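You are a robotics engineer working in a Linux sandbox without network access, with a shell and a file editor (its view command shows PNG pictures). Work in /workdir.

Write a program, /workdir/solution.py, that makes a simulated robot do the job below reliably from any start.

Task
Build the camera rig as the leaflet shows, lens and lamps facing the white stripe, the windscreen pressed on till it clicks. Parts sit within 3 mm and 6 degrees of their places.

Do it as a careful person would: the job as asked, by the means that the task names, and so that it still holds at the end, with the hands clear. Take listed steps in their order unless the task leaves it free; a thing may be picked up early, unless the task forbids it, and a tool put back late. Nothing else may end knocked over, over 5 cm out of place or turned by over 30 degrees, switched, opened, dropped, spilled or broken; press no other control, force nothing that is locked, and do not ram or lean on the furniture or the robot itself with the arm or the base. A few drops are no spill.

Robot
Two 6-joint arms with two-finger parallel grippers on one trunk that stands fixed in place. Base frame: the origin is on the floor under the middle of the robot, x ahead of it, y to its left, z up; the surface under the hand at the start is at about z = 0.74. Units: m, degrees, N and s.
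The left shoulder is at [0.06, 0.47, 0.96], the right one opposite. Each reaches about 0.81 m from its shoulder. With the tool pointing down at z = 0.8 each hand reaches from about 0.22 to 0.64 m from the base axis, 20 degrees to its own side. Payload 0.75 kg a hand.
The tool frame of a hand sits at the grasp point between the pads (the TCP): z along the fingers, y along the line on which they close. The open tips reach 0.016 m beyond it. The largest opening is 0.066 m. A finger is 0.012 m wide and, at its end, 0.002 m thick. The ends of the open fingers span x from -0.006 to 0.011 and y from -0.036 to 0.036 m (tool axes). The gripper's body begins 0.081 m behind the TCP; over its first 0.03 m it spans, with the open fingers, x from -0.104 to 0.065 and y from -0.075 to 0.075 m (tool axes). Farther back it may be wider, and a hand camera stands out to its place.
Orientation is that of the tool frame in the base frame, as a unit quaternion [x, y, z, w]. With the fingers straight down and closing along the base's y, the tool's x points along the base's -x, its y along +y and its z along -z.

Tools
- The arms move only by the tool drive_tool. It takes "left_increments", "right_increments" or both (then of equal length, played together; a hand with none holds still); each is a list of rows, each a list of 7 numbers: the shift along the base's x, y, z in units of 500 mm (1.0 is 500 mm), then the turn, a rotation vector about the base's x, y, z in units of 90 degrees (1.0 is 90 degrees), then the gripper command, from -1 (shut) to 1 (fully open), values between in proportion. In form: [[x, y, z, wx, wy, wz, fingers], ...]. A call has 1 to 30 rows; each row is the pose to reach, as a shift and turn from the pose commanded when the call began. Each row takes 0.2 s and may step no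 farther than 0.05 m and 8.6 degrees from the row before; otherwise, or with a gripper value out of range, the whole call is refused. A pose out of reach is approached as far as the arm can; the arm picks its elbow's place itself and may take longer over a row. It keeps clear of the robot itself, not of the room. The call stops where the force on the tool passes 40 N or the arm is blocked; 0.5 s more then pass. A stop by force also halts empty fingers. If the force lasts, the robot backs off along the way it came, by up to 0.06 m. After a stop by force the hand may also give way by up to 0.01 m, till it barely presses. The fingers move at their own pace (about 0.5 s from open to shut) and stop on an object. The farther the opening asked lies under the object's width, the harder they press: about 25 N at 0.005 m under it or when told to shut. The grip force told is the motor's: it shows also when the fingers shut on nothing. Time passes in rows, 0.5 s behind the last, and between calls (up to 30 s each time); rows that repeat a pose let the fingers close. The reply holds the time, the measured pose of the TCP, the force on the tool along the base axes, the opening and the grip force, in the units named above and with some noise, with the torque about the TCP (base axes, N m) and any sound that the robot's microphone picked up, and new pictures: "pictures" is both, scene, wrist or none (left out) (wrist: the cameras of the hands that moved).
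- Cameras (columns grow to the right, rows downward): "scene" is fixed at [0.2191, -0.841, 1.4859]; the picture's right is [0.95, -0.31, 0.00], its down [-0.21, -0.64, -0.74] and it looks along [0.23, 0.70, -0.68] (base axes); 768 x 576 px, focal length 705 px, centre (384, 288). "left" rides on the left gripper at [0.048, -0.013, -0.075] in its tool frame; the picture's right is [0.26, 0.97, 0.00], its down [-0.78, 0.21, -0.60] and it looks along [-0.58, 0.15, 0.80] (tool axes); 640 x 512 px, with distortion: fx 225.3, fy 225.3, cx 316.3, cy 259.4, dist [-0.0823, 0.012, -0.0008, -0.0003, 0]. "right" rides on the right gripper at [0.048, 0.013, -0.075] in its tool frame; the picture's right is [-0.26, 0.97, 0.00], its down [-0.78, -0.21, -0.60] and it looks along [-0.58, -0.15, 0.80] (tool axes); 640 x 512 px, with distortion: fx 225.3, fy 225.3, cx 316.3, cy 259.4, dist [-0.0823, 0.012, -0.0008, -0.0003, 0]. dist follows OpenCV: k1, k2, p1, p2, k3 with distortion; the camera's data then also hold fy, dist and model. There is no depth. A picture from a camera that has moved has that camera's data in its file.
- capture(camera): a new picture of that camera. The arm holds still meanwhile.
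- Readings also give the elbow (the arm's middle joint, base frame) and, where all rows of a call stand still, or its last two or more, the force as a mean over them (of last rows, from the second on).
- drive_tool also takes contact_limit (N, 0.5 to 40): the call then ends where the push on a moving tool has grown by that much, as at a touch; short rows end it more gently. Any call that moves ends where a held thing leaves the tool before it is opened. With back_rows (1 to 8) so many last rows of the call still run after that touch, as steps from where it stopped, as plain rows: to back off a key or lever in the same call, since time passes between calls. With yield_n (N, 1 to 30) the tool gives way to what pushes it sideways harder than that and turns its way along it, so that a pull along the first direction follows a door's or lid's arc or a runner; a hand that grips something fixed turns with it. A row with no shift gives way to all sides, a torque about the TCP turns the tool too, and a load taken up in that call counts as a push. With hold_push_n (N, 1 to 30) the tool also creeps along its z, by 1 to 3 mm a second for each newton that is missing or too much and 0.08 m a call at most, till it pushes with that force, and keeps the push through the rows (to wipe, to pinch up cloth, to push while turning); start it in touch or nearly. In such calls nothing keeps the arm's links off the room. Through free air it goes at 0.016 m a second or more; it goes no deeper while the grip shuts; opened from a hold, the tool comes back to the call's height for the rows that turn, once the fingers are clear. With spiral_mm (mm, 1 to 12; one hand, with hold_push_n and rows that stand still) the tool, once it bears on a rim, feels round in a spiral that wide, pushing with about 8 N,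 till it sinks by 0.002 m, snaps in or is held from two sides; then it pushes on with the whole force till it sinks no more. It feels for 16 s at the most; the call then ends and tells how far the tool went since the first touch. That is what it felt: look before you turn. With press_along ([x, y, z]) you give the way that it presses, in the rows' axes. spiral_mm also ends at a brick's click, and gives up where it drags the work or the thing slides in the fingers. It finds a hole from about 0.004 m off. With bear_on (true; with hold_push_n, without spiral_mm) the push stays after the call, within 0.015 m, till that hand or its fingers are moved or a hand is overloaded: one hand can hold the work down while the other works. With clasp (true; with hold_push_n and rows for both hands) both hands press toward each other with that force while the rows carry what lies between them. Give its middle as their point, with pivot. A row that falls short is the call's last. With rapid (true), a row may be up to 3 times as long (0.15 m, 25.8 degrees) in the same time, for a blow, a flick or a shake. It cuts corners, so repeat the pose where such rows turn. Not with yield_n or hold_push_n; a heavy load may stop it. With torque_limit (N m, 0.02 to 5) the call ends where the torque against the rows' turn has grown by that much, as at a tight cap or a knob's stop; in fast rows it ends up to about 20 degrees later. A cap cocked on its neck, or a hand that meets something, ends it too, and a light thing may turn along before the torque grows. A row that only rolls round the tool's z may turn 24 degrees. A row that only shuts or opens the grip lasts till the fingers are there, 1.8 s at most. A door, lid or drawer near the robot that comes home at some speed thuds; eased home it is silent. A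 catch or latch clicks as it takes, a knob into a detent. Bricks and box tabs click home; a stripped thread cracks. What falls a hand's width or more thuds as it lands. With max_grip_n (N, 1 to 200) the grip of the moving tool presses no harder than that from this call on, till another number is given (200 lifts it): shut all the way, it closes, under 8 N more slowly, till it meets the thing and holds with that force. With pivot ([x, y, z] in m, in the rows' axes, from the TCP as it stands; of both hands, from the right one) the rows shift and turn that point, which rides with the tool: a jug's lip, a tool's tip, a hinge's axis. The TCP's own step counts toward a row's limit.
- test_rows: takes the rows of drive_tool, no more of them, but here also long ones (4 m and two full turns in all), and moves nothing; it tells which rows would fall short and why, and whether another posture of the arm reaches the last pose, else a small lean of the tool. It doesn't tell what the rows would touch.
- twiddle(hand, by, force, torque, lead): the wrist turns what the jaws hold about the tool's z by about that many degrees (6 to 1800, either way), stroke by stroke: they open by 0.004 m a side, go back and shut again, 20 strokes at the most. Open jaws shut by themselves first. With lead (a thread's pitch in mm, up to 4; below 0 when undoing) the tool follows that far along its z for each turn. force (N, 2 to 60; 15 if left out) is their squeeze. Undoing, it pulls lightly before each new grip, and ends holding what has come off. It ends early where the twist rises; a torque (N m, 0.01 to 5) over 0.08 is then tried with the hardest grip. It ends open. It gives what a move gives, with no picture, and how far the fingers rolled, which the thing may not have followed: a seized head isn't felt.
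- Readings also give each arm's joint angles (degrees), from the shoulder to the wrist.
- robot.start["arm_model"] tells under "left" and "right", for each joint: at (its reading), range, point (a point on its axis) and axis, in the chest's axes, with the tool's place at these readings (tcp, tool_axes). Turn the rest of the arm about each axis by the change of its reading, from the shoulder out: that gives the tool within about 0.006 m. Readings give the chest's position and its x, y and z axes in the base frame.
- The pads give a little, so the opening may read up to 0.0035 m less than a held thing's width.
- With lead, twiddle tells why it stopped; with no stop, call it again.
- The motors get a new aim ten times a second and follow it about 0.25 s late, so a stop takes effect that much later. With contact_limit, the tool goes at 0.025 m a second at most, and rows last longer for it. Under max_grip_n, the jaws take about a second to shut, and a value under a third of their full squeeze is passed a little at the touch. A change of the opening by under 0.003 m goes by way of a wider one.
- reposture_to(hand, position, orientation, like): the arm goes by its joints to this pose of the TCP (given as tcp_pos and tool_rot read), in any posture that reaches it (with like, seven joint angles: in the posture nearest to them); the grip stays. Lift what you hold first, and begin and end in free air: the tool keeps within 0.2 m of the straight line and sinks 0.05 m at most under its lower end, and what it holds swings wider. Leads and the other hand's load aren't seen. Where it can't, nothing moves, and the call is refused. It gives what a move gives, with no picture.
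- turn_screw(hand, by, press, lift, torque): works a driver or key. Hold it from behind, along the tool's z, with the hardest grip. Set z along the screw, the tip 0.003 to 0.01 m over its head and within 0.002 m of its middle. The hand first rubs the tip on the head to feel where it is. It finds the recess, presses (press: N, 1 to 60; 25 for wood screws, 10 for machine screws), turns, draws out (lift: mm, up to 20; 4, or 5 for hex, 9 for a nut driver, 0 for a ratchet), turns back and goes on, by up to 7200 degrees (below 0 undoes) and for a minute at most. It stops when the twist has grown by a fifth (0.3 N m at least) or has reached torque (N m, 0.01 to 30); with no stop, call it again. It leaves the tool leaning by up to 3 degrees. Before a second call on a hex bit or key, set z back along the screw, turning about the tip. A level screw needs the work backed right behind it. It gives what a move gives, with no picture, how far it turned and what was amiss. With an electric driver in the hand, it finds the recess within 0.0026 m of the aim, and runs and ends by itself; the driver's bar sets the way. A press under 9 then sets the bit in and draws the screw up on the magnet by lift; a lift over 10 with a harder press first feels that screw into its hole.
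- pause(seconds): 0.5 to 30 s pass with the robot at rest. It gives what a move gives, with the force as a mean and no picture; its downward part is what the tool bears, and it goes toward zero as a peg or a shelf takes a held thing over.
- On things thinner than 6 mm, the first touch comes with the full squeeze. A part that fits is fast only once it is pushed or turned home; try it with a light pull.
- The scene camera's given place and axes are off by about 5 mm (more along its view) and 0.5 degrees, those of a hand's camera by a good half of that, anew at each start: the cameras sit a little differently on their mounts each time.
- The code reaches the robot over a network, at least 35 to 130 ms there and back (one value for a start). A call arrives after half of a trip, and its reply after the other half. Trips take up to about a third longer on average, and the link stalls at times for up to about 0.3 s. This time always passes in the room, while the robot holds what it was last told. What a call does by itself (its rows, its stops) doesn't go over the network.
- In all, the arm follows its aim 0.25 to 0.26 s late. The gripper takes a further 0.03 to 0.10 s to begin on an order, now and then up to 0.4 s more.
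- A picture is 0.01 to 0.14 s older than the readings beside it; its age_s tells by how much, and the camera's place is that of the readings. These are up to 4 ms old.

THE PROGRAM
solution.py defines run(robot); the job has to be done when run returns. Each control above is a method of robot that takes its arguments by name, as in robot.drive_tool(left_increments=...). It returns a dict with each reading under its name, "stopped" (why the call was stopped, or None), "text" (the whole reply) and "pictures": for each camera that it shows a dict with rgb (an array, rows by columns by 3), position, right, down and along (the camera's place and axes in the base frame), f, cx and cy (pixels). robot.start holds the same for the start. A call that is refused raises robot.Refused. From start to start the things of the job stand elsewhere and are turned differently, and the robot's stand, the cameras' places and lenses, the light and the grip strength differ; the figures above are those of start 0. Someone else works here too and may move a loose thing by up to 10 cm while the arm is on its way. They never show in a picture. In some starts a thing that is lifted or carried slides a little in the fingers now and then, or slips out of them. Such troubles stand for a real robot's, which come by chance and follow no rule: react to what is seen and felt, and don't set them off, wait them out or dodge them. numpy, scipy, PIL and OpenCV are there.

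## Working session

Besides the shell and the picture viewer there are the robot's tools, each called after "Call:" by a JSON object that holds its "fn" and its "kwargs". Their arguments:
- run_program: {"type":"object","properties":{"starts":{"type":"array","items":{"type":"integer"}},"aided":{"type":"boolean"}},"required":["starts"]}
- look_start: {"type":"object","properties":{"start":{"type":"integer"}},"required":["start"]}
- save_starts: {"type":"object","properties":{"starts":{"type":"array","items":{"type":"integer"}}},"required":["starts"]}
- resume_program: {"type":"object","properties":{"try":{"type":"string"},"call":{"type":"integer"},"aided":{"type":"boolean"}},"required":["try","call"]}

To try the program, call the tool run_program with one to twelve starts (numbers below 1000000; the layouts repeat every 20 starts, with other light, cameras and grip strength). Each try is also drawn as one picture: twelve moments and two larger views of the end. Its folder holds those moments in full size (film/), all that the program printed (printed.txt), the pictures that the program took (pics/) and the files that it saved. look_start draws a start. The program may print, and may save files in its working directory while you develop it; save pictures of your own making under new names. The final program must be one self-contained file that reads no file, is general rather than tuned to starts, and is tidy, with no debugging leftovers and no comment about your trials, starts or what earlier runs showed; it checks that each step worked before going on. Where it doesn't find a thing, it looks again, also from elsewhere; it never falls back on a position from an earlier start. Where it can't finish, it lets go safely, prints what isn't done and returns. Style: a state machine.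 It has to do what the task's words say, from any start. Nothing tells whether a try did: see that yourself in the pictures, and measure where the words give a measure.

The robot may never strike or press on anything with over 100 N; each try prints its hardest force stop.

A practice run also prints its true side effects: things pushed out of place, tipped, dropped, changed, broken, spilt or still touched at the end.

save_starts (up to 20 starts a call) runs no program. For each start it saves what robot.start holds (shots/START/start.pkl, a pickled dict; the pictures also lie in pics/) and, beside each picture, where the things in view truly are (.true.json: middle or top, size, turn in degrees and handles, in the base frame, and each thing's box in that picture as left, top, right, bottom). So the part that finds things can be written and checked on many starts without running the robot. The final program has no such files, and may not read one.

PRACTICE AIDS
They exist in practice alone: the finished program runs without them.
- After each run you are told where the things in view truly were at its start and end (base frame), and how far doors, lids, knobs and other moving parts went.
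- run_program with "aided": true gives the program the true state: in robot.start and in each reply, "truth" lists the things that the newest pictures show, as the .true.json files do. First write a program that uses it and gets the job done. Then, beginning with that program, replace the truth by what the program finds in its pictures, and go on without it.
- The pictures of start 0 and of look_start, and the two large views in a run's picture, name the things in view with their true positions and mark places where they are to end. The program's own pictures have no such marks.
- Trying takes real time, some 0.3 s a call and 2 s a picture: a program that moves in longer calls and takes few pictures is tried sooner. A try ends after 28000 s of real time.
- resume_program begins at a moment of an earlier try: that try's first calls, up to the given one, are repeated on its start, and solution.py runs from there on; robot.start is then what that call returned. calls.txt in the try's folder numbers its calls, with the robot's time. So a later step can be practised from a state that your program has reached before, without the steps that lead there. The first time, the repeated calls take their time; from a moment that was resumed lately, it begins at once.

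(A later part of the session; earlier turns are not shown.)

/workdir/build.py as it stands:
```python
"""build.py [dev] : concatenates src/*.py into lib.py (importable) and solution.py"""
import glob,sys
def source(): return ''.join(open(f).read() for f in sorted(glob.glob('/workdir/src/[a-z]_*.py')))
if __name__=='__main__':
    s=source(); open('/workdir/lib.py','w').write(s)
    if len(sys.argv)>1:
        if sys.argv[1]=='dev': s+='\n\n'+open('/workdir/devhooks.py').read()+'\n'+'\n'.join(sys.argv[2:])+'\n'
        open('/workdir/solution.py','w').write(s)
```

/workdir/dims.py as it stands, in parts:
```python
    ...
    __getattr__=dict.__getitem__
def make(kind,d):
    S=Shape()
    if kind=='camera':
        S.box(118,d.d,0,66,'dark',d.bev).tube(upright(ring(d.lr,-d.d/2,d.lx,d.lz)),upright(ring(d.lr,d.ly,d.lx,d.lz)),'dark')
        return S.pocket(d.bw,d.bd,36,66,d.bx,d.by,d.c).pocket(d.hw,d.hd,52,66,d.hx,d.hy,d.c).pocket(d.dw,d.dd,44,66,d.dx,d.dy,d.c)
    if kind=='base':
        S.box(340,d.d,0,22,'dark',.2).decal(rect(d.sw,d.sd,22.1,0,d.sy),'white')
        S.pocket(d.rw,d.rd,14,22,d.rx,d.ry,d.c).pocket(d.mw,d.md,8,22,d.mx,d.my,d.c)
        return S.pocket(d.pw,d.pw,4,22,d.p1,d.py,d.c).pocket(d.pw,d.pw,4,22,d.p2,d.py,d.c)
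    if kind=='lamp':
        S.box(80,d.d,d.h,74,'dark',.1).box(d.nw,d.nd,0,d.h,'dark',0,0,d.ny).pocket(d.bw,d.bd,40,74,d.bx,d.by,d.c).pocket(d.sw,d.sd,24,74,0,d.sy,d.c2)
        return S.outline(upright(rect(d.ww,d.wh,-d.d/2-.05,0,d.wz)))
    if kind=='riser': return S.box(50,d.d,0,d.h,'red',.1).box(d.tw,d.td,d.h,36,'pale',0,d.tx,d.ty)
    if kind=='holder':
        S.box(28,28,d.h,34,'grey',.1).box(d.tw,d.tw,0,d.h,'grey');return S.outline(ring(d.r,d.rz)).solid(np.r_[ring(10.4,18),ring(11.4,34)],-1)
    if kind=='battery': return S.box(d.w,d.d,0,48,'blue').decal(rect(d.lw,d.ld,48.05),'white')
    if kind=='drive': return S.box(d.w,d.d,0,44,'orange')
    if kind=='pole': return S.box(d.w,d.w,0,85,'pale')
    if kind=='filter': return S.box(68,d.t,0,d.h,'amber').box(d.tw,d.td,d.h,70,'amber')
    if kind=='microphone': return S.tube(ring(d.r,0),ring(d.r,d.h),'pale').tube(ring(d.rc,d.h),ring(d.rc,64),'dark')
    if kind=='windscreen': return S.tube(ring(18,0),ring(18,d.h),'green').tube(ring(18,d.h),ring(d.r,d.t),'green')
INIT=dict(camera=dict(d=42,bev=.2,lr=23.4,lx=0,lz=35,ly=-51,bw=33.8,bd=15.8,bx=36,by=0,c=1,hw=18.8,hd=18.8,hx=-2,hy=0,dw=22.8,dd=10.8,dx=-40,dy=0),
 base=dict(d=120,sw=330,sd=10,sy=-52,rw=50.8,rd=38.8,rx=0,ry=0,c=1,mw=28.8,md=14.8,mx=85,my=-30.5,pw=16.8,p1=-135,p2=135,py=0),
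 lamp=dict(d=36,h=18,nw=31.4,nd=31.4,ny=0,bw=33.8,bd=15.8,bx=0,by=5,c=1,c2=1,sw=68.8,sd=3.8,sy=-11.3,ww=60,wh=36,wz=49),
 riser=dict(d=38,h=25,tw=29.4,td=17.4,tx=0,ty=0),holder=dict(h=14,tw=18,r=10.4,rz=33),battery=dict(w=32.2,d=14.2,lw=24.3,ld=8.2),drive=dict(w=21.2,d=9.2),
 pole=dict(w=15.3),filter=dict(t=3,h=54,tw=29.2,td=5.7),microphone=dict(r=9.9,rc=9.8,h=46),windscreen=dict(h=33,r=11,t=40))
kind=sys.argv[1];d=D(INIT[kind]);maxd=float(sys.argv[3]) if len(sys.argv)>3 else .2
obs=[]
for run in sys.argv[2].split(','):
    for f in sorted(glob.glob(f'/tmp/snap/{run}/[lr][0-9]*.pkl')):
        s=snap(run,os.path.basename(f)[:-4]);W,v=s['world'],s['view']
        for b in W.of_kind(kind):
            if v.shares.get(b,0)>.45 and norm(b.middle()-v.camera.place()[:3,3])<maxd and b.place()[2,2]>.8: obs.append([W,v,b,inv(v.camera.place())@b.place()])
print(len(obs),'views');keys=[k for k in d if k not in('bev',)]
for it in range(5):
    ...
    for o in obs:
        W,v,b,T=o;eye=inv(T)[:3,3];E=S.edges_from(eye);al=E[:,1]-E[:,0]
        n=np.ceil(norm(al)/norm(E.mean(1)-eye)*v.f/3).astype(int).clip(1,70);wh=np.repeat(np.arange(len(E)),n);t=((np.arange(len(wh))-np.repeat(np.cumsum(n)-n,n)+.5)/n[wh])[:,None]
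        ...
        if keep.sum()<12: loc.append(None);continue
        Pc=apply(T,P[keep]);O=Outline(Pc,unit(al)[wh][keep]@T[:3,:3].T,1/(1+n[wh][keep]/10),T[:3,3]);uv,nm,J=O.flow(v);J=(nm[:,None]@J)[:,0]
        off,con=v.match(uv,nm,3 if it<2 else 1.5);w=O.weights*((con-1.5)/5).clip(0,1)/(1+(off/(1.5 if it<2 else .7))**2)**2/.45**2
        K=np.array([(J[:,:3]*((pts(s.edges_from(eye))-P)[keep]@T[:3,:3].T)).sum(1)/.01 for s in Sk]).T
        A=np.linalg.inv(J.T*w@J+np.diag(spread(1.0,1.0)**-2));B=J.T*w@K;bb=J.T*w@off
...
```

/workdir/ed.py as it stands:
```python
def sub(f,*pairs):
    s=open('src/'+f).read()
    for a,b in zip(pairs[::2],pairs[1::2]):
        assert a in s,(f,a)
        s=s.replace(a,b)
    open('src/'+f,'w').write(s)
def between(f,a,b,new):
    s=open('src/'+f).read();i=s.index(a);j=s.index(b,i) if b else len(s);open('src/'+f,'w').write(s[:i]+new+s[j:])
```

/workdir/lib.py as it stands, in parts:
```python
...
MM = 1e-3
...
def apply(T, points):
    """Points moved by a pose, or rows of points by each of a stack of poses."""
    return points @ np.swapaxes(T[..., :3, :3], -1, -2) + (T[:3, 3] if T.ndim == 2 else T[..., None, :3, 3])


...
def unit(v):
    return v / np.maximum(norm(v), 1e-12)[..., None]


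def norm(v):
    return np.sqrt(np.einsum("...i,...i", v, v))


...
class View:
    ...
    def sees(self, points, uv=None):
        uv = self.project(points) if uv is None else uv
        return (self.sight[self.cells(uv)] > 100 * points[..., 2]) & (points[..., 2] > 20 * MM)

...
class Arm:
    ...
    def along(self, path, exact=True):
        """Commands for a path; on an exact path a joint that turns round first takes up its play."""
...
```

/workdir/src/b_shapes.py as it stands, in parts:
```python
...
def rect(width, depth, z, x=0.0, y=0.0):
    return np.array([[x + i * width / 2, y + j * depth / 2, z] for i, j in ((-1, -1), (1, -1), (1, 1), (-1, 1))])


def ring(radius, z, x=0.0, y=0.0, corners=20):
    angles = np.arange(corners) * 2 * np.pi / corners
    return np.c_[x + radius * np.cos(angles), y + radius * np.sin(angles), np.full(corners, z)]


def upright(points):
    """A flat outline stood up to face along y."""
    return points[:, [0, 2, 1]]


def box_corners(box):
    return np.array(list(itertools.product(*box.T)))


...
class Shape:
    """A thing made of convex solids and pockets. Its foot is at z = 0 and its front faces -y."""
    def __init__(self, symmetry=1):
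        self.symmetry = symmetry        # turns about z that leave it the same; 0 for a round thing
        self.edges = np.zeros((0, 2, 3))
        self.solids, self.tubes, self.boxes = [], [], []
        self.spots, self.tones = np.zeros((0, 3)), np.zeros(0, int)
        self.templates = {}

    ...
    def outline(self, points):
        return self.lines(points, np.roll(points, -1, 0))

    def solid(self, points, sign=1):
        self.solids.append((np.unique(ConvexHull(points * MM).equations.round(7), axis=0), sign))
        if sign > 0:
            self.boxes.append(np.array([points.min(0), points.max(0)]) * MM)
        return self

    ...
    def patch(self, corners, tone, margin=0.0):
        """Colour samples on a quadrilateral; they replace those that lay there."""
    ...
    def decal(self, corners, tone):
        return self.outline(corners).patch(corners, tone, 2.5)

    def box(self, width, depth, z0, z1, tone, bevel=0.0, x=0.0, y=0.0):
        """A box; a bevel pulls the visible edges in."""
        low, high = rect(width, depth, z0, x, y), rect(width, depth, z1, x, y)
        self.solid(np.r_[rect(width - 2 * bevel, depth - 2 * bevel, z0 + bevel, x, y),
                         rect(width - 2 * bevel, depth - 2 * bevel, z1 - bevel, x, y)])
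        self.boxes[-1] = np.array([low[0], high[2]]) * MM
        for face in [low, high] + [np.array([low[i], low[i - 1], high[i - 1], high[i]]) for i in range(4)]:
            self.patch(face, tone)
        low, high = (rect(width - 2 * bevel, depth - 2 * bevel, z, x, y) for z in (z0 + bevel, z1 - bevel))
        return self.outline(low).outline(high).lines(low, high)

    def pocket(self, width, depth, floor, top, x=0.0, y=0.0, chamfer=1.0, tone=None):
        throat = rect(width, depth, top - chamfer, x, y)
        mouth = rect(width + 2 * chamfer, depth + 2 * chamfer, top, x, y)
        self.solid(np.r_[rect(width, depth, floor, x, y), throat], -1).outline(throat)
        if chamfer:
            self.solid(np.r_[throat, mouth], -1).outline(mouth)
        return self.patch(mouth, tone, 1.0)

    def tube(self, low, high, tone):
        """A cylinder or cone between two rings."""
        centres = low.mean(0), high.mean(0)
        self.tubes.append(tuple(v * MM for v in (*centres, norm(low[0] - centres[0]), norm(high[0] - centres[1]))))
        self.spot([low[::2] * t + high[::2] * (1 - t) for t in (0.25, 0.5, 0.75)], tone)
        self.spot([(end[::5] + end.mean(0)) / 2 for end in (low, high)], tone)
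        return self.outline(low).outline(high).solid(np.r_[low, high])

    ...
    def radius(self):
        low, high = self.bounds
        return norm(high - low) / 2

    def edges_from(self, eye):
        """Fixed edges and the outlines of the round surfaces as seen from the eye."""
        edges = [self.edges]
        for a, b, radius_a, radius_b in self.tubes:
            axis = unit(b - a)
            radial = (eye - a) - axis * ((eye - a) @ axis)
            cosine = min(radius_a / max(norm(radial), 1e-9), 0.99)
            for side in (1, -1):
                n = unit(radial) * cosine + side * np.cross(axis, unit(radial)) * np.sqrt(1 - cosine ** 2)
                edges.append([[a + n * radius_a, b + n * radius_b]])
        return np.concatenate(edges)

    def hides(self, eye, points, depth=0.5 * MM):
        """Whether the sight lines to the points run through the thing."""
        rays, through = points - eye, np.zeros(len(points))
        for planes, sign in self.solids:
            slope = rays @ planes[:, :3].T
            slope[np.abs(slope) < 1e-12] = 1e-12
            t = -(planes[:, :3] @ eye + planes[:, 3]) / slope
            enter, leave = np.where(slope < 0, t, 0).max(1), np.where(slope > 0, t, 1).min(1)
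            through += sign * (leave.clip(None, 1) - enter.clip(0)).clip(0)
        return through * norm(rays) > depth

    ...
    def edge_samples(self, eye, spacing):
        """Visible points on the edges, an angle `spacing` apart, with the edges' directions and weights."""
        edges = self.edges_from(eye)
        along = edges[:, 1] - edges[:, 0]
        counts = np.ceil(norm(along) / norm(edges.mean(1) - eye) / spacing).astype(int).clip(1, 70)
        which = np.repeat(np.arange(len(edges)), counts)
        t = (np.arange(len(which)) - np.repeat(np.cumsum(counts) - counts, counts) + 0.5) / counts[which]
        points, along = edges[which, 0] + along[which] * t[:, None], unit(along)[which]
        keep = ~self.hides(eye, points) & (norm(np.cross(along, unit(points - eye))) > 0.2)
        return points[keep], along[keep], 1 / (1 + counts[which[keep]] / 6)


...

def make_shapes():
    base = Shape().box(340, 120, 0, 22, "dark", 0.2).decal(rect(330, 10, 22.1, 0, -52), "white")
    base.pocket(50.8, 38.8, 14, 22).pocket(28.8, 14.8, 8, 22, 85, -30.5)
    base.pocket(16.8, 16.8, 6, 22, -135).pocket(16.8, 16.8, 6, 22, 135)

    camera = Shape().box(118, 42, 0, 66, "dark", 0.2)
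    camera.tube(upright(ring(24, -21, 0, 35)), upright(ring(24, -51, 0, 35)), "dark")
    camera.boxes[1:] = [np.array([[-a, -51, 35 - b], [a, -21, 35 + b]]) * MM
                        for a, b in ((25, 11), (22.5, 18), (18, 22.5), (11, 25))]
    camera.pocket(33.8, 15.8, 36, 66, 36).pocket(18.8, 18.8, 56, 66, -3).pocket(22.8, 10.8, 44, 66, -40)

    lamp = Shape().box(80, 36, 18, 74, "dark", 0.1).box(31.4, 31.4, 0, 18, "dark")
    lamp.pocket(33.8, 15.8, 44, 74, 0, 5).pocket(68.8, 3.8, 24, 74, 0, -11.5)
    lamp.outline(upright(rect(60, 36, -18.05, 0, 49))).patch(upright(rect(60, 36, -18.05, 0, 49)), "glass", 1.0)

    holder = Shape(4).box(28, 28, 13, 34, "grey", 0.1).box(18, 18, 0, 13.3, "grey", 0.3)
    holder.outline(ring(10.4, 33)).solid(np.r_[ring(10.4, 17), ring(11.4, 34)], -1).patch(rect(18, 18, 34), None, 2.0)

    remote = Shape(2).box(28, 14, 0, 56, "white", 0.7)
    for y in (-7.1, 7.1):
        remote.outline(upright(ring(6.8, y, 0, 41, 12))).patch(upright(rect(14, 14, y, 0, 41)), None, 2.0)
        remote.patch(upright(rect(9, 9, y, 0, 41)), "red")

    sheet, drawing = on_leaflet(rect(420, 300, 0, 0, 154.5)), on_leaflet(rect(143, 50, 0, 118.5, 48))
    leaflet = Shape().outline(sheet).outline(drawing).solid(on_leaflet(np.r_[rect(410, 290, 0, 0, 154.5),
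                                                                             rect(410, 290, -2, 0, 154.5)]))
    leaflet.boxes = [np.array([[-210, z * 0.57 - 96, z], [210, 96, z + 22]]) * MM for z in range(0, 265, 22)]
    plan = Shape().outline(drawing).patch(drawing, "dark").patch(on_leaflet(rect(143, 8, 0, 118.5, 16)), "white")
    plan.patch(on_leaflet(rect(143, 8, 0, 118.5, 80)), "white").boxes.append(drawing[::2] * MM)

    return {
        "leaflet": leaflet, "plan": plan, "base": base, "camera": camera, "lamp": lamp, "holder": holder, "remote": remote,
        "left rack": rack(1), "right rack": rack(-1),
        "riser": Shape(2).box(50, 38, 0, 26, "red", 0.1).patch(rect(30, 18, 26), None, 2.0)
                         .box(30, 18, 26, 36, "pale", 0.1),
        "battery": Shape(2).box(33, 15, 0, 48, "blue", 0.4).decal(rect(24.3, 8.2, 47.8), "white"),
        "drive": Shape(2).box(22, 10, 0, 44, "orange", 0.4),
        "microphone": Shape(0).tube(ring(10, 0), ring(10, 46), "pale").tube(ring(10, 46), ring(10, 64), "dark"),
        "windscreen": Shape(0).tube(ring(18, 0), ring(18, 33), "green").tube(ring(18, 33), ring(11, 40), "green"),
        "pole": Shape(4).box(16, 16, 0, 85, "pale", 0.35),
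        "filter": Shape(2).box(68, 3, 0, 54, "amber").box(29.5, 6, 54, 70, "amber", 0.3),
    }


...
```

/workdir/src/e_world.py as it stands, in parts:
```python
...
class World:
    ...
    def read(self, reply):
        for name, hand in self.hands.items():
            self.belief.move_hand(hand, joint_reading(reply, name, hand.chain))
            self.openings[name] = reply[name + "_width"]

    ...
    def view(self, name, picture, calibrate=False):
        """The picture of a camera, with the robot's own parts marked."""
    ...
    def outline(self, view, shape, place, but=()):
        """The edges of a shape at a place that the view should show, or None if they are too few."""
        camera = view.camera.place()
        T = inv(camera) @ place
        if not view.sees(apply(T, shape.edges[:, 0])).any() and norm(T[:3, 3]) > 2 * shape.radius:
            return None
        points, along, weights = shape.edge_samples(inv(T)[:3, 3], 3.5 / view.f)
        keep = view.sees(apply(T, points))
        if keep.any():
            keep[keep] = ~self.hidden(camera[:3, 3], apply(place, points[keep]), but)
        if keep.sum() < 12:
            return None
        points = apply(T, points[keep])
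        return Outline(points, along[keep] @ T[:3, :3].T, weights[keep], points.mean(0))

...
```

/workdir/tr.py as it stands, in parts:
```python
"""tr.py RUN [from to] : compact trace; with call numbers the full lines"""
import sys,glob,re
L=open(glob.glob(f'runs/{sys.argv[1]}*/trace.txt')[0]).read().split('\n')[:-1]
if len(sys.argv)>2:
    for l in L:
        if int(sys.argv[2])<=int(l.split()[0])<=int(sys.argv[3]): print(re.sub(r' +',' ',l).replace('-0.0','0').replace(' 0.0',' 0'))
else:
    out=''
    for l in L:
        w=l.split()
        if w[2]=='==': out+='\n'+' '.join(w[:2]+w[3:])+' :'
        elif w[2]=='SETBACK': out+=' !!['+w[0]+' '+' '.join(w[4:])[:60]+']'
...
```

View /workdir/v/a.png

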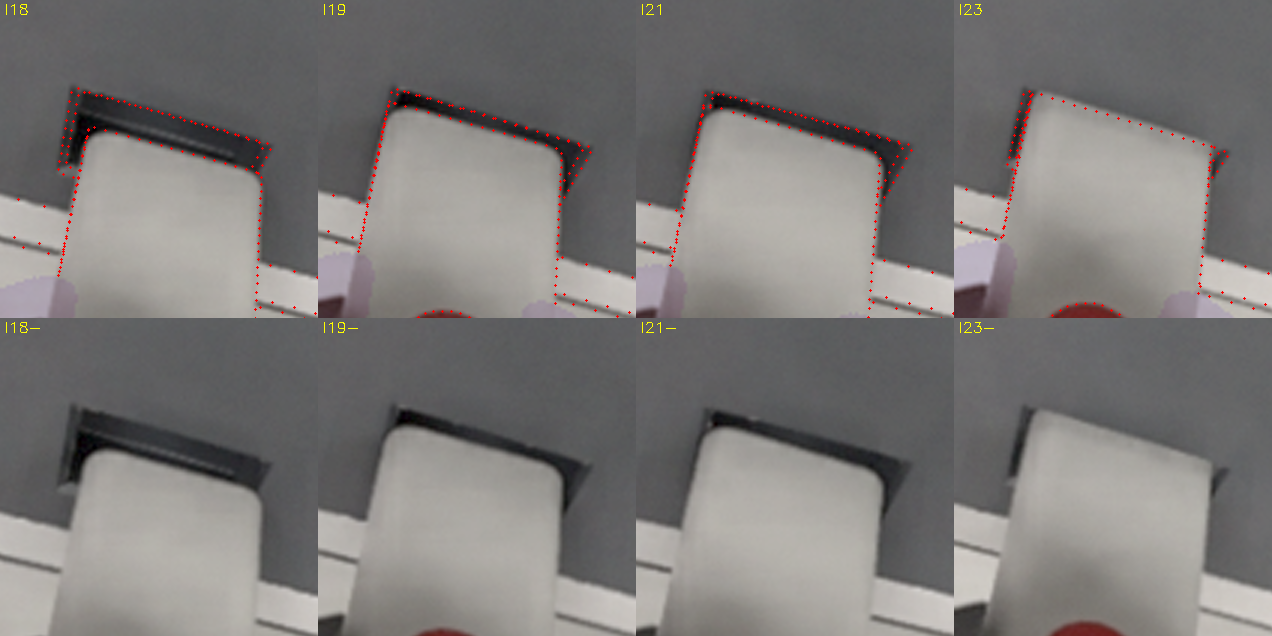

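```bash
cd /workdir && export OMP_NUM_THREADS=1 OPENBLAS_NUM_THREADS=1 && python - <<'E'
from ed import *
between('b_shapes.py','    def box(self','    def pocket(','''    def box(self, width, depth, z0, z1, tone, rounding=0.0, x=0.0, y=0.0):
        """A box whose edges are rounded with a radius."""
        low, high = rect(width, depth, z0, x, y), rect(width, depth, z1, x, y)
        for face in [low, high] + [np.array([low[i], low[i - 1], high[i - 1], high[i]]) for i in range(4)]:
            self.patch(face, tone)
        middle, half = (low[0] + high[2]) / 2, (high[2] - low[0]) / 2
        self.solid(middle + box_corners(np.outer([-1, 1], half - 0.3 * rounding)))
        self.boxes[-1] = np.array([low[0], high[2]]) * MM
        for axis, *signs in itertools.product(range(3), (-1, 1), (-1, 1)):
            along, *faces = np.roll(np.eye(3), -axis, 0) * np.c_[[1, *signs]]
            core = middle + (np.outer([-1, 1], along) + sum(faces)) * (half - rounding)
            self.ridges = np.r_[self.ridges, [np.r_[core, np.multiply(faces, rounding)] * MM]]
            self.facings = np.r_[self.facings, [faces]]
        return self

''')
sub('b_shapes.py','''        self.edges = np.zeros((0, 2, 3))
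''','''        self.edges = np.zeros((0, 2, 3))
        self.ridges, self.facings = np.zeros((0, 4, 3)), np.zeros((0, 2, 3))    # edges of boxes, and their faces
''')
between('b_shapes.py','    def edges_from','    def hides','''    def edges_from(self, eye):
        """The edges as seen from the eye, and how well each is placed; on round surfaces they shift with the view."""
        facing = (self.facings * (eye - self.ridges[:, :1])).sum(2)
        crease = (facing > 0).all(1, keepdims=True)
        out = (unit(np.where(crease, 1, np.abs(facing[:, ::-1])))[..., None] * self.ridges[:, 2:]).sum(1)
        edges = [self.ridges[:, :2] + out[:, None], self.edges]
        for a, b, radius_a, radius_b in self.tubes:
            axis = unit(b - a)
            radial = (eye - a) - axis * ((eye - a) @ axis)
            cosine = min(radius_a / max(norm(radial), 1e-9), 0.99)
            for side in (1, -1):
                n = unit(radial) * cosine + side * np.cross(axis, unit(radial)) * np.sqrt(1 - cosine ** 2)
                edges.append([[a + n * radius_a, b + n * radius_b]])
        edges = np.concatenate(edges)
        trust = (facing > 0).any(1) / (1 + crease[:, 0] * (norm(out) / MM) ** 2)
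        return edges, np.r_[trust, np.ones(len(edges) - len(trust))]

''')
sub('b_shapes.py','        edges = self.edges_from(eye)\n','        edges, trust = self.edges_from(eye)\n',
'''.astype(int).clip(1, 70)
''','''.astype(int).clip(1, 70) * (trust > 0)
''','return points[keep], along[keep], 1 / (1 + counts[which[keep]] / 6)','return points[keep], along[keep], (trust / (1 + counts / 6))[which[keep]]',
'box(340, 120, 0, 22, "dark", 0.2)','box(340, 120, 0, 22, "dark", 0.7)','box(118, 42, 0, 66, "dark", 0.2)','box(118, 42, 0, 66, "dark", 0.7)',
'box(80, 36, 18, 74, "dark", 0.1)','box(80, 36, 18, 74, "dark", 0.4)','box(28, 28, 13, 34, "grey", 0.1).box(18, 18, 0, 13.3, "grey", 0.3)','box(28, 28, 13, 34, "grey", 0.4).box(18, 18, 0, 14, "grey", 1.0)',
'"white", 0.7)','"white", 2.4)','"red", 0.1)','"red", 0.4)','"pale", 0.1)','"pale", 0.4)','"blue", 0.4)','"blue", 1.3)','"orange", 0.4)','"orange", 1.3)','"pale", 0.35)','"pale", 1.2)','"amber", 0.3)','"amber", 1.0)')
sub('e_world.py','view.sees(apply(T, shape.edges[:, 0])).any()','view.sees(apply(T, np.r_[shape.edges[:, 0], shape.ridges[:, 0]])).any()')
s=open('dims.py').read()
a=s.index('def make');b=s.index('kind=sys.argv[1]')
s=s[:a]+'''def make(kind,d):
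    S=Shape()
    if kind=='camera':
        S.box(118,d.d,0,66,'dark',d.r).tube(upright(ring(d.lr,-d.d/2,d.lx,d.lz)),upright(ring(d.lr,d.ly,d.lx,d.lz)),'dark')
        return S.pocket(d.bw,d.bd,36,66,d.bx,d.by,d.c).pocket(d.hw,d.hd,52,66,d.hx,d.hy,d.c).pocket(d.dw,d.dd,44,66,d.dx,d.dy,d.c)
    if kind=='base':
        S.box(340,d.d,0,22,'dark',d.r).decal(rect(d.sw,d.sd,22.1,0,d.sy),'white')
        S.pocket(d.rw,d.rd,14,22,d.rx,d.ry,d.c_).pocket(d.mw,d.md,8,22,d.mx,d.my,d.c_)
        return S.pocket(d.pw,d.pw,4,22,d.p1,d.py,d.c_).pocket(d.pw,d.pw,4,22,d.p2,d.py,d.c_)
    if kind=='lamp':
        S.box(80,d.d,d.h,74,'dark',d.r).box(d.nw,d.nd,0,d.h,'dark',0,0,d.ny).pocket(d.bw,d.bd,40,74,d.bx,d.by,d.c).pocket(d.sw,d.sd,24,74,0,d.sy,d.c2)
        return S.outline(upright(rect(d.ww,d.wh,-d.d/2-.05,0,d.wz)))
    if kind=='riser': return S.box(50,d.d,0,d.h,'red',d.r).box(d.tw,d.td,d.h-d.r2,36,'pale',d.r2)
    if kind=='holder':
        S.box(28,28,d.h,34,'grey',d.r).box(d.tw,d.tw,0,d.h+d.r2,'grey',d.r2);return S.outline(ring(d.b,d.rz)).solid(np.r_[ring(10.4,18),ring(11.4,34)],-1)
    if kind=='battery': return S.box(d.w,d.d,0,48,'blue',d.r).decal(rect(d.lw,d.ld,48.05),'white')
    if kind=='drive': return S.box(d.w,d.d,0,44,'orange',d.r)
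    if kind=='pole': return S.box(d.w,d.w,0,85,'pale',d.r)
    if kind=='remote':
        S.box(d.w,d.d,0,56,'white',d.r)
        for y in (-d.by,d.by): S.outline(upright(ring(d.b,y,0,d.bz,12)))
        return S
    if kind=='filter': return S.box(68,d.t,0,d.h,'amber',d.r).box(d.tw,d.td,d.h,70,'amber',d.r2)
    if kind=='microphone': return S.tube(ring(d.r,0),ring(d.r,d.h),'pale').tube(ring(d.rc,d.h),ring(d.rc,64),'dark')
    if kind=='windscreen': return S.tube(ring(18,0),ring(18,d.h),'green').tube(ring(18,d.h),ring(d.r,d.t),'green')
INIT=dict(camera=dict(d=42,r=.7,lr=24,lx=0,lz=35,ly=-51,bw=33.8,bd=15.8,bx=36,by=0,c=1,hw=18.8,hd=18.8,hx=-3,hy=0,dw=22.8,dd=10.8,dx=-40,dy=0),
 base=dict(d=120,r=.7,sw=330,sd=10,sy=-52,rw=50.8,rd=38.8,rx=0,ry=0,c_=1,mw=28.8,md=14.8,mx=85,my=-30.5,pw=16.8,p1=-135,p2=135,py=0),
 lamp=dict(d=36,r=.4,h=18,nw=31.4,nd=31.4,ny=0,bw=33.8,bd=15.8,bx=0,by=5,c=1,c2=1,sw=68.8,sd=3.8,sy=-11.5,ww=60,wh=36,wz=49),
 riser=dict(d=38,h=26,tw=30,td=18,r=.4,r2=.4),holder=dict(h=13,tw=18,b=10.4,rz=33,r=.4,r2=1),battery=dict(w=33,d=15,r=1.3,lw=24.3,ld=8.2),drive=dict(w=22,d=10,r=1.3),
 remote=dict(w=28,d=14,r=2.4,by=7.1,b=6.8,bz=41),pole=dict(w=16,r=1.2),filter=dict(t=3,h=54,tw=29.5,td=6,r=.2,r2=1),microphone=dict(r=9.9,rc=9.8,h=46),windscreen=dict(h=33,r=11,t=40))
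'''+s[b:]
s=s.replace("if k not in('bev',)","if k[-1]!='_'").replace("E=S.edges_from(eye);","E,tr=S.edges_from(eye);").replace("s.edges_from(eye))","s.edges_from(eye)[0])").replace("1/(1+n[wh][keep]/10)","(tr/(1+n/10))[wh][keep]")
s=s.replace("for run in sys.argv[2].split(','):","for run in (os.listdir('/tmp/snap') if sys.argv[2]=='all' else sys.argv[2].split(',')):").replace("print(len(obs),'views')","obs=obs[::max(1,len(obs)//60)];print(kind,len(obs),'views',end=' ')")
s=s.replace("obs.append([W,v,b,","obs.append([W,v,b,").replace("kind=sys.argv[1];","kind=sys.argv[1];")
open('dims.py','w').write(s)
E
python build.py; (for k in remote battery camera lamp riser holder; do python dims.py $k all .17; done > /tmp/d1.txt 2>&1 &) ; for k in pole drive filter base microphone; do python dims.py $k all .2; done; while pgrep -f dims.py >/dev/null; do sleep 3; done; cat /tmp/d1.txt
```

```text
pole 77 views rms 0.24 w=15.52(0.05) r=0.27(0.10)
drive 66 views rms 0.30 w=21.82(0.07) d=9.41(0.07) r=0.63(0.12)
filter 70 views rms 0.25 t=2.27(0.08) h=53.95(0.07) tw=29.53(0.07) td=5.70(0.08) r=-0.88(0.14) r2=0.36(0.12)
base 82 views rms 0.27 d=119.44(0.06) r=0.69(0.08) sw=331.16(0.11) sd=10.31(0.02) sy=-52.00(0.03) rw=51.23(0.07) rd=38.95(0.05) rx=0.20(0.06) ry=-0.07(0.03) mw=28.81(0.03) md=14.73(0.03) mx=85.09(0.06) my=-29.97(0.03) pw=16.37(0.02) p1=-135.12(0.06) p2=135.15(0.05) py=-0.03(0.03)
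microphone 41 views rms 0.25 r=10.14(0.02) rc=10.09(0.02) h=45.24(0.03)
remote 67 views rms 0.23 w=27.41(0.04) d=12.82(0.08) r=1.93(0.12) by=7.30(0.03) b=6.76(0.01) bz=42.09(0.06)
battery 63 views rms 0.22 w=32.93(0.04) d=15.08(0.06) r=2.01(0.07) lw=24.14(0.04) ld=8.28(0.03)
camera 95 views rms 0.28 d=41.52(0.02) r=0.43(0.04) lr=24.28(0.02) lx=-0.04(0.02) lz=34.66(0.03) ly=-50.12(0.02) bw=33.67(0.03) bd=15.67(0.02) bx=36.09(0.02) by=0.09(0.01) c=1.03(0.01) hw=18.59(0.02) hd=18.70(0.02) hx=-3.09(0.02) hy=0.07(0.01) dw=22.56(0.03) dd=10.71(0.02) dx=-40.22(0.02) dy=0.06(0.01)
lamp 71 views rms 0.30 d=35.98(0.02) r=0.98(0.04) h=18.74(0.08) nw=31.09(0.11) nd=30.44(0.16) ny=-0.01(0.08) bw=33.65(0.03) bd=15.69(0.02) bx=-0.07(0.01) by=4.94(0.01) c=0.91(0.01) c2=1.01(0.01) sw=68.85(0.03) sd=3.87(0.02) sy=-11.56(0.01) ww=58.83(0.07) wh=34.96(0.11) wz=49.76(0.06)
riser 50 views rms 0.32 d=37.92(0.04) h=26.41(0.03) tw=29.53(0.04) td=17.67(0.03) r=1.24(0.10) r2=-0.08(0.05)
holder 51 views rms 0.23 h=13.14(0.04) tw=18.23(0.08) b=10.42(0.01) rz=33.19(0.02) r=0.19(0.06) r2=1.44(0.13)
```

```bash
cd /workdir && wc -l src/*.py && cat ed.py && cat build.py && cat after.sh
```

```text
   188 src/a_geometry.py
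   291 src/b_shapes.py
   202 src/c_view.py
   170 src/d_belief.py
   167 src/e_world.py
   243 src/f_finder.py
   354 src/g_planner.py
   157 src/h_arms.py
   418 src/i_job.py
  2190 total
def sub(f,*pairs):
    s=open('src/'+f).read()
    for a,b in zip(pairs[::2],pairs[1::2]):
        assert a in s,(f,a)
        s=s.replace(a,b)
    open('src/'+f,'w').write(s)
def between(f,a,b,new):
    s=open('src/'+f).read();i=s.index(a);j=s.index(b,i) if b else len(s);open('src/'+f,'w').write(s[:i]+new+s[j:])
"""build.py [dev] : concatenates src/*.py into lib.py (importable) and solution.py"""
import glob,sys
def source(): return ''.join(open(f).read() for f in sorted(glob.glob('/workdir/src/[a-z]_*.py')))
if __name__=='__main__':
    s=source(); open('/workdir/lib.py','w').write(s)
    if len(sys.argv)>1:
        if sys.argv[1]=='dev': s+='\n\n'+open('/workdir/devhooks.py').read()+'\n'+'\n'.join(sys.argv[2:])+'\n'
        open('/workdir/solution.py','w').write(s)
#!/bin/bash
# after.sh : copies solution.py into the newest run's folders and prints their compact traces
cd /workdir; n=$(ls runs | sort | tail -1 | cut -c1-3)
for d in runs/${n}_*; do [ -f $d/prog.py ] || cp solution.py $d/prog.py; echo "## $d"; [ "$1" = q ] || python tr.py $(basename $d); done
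```

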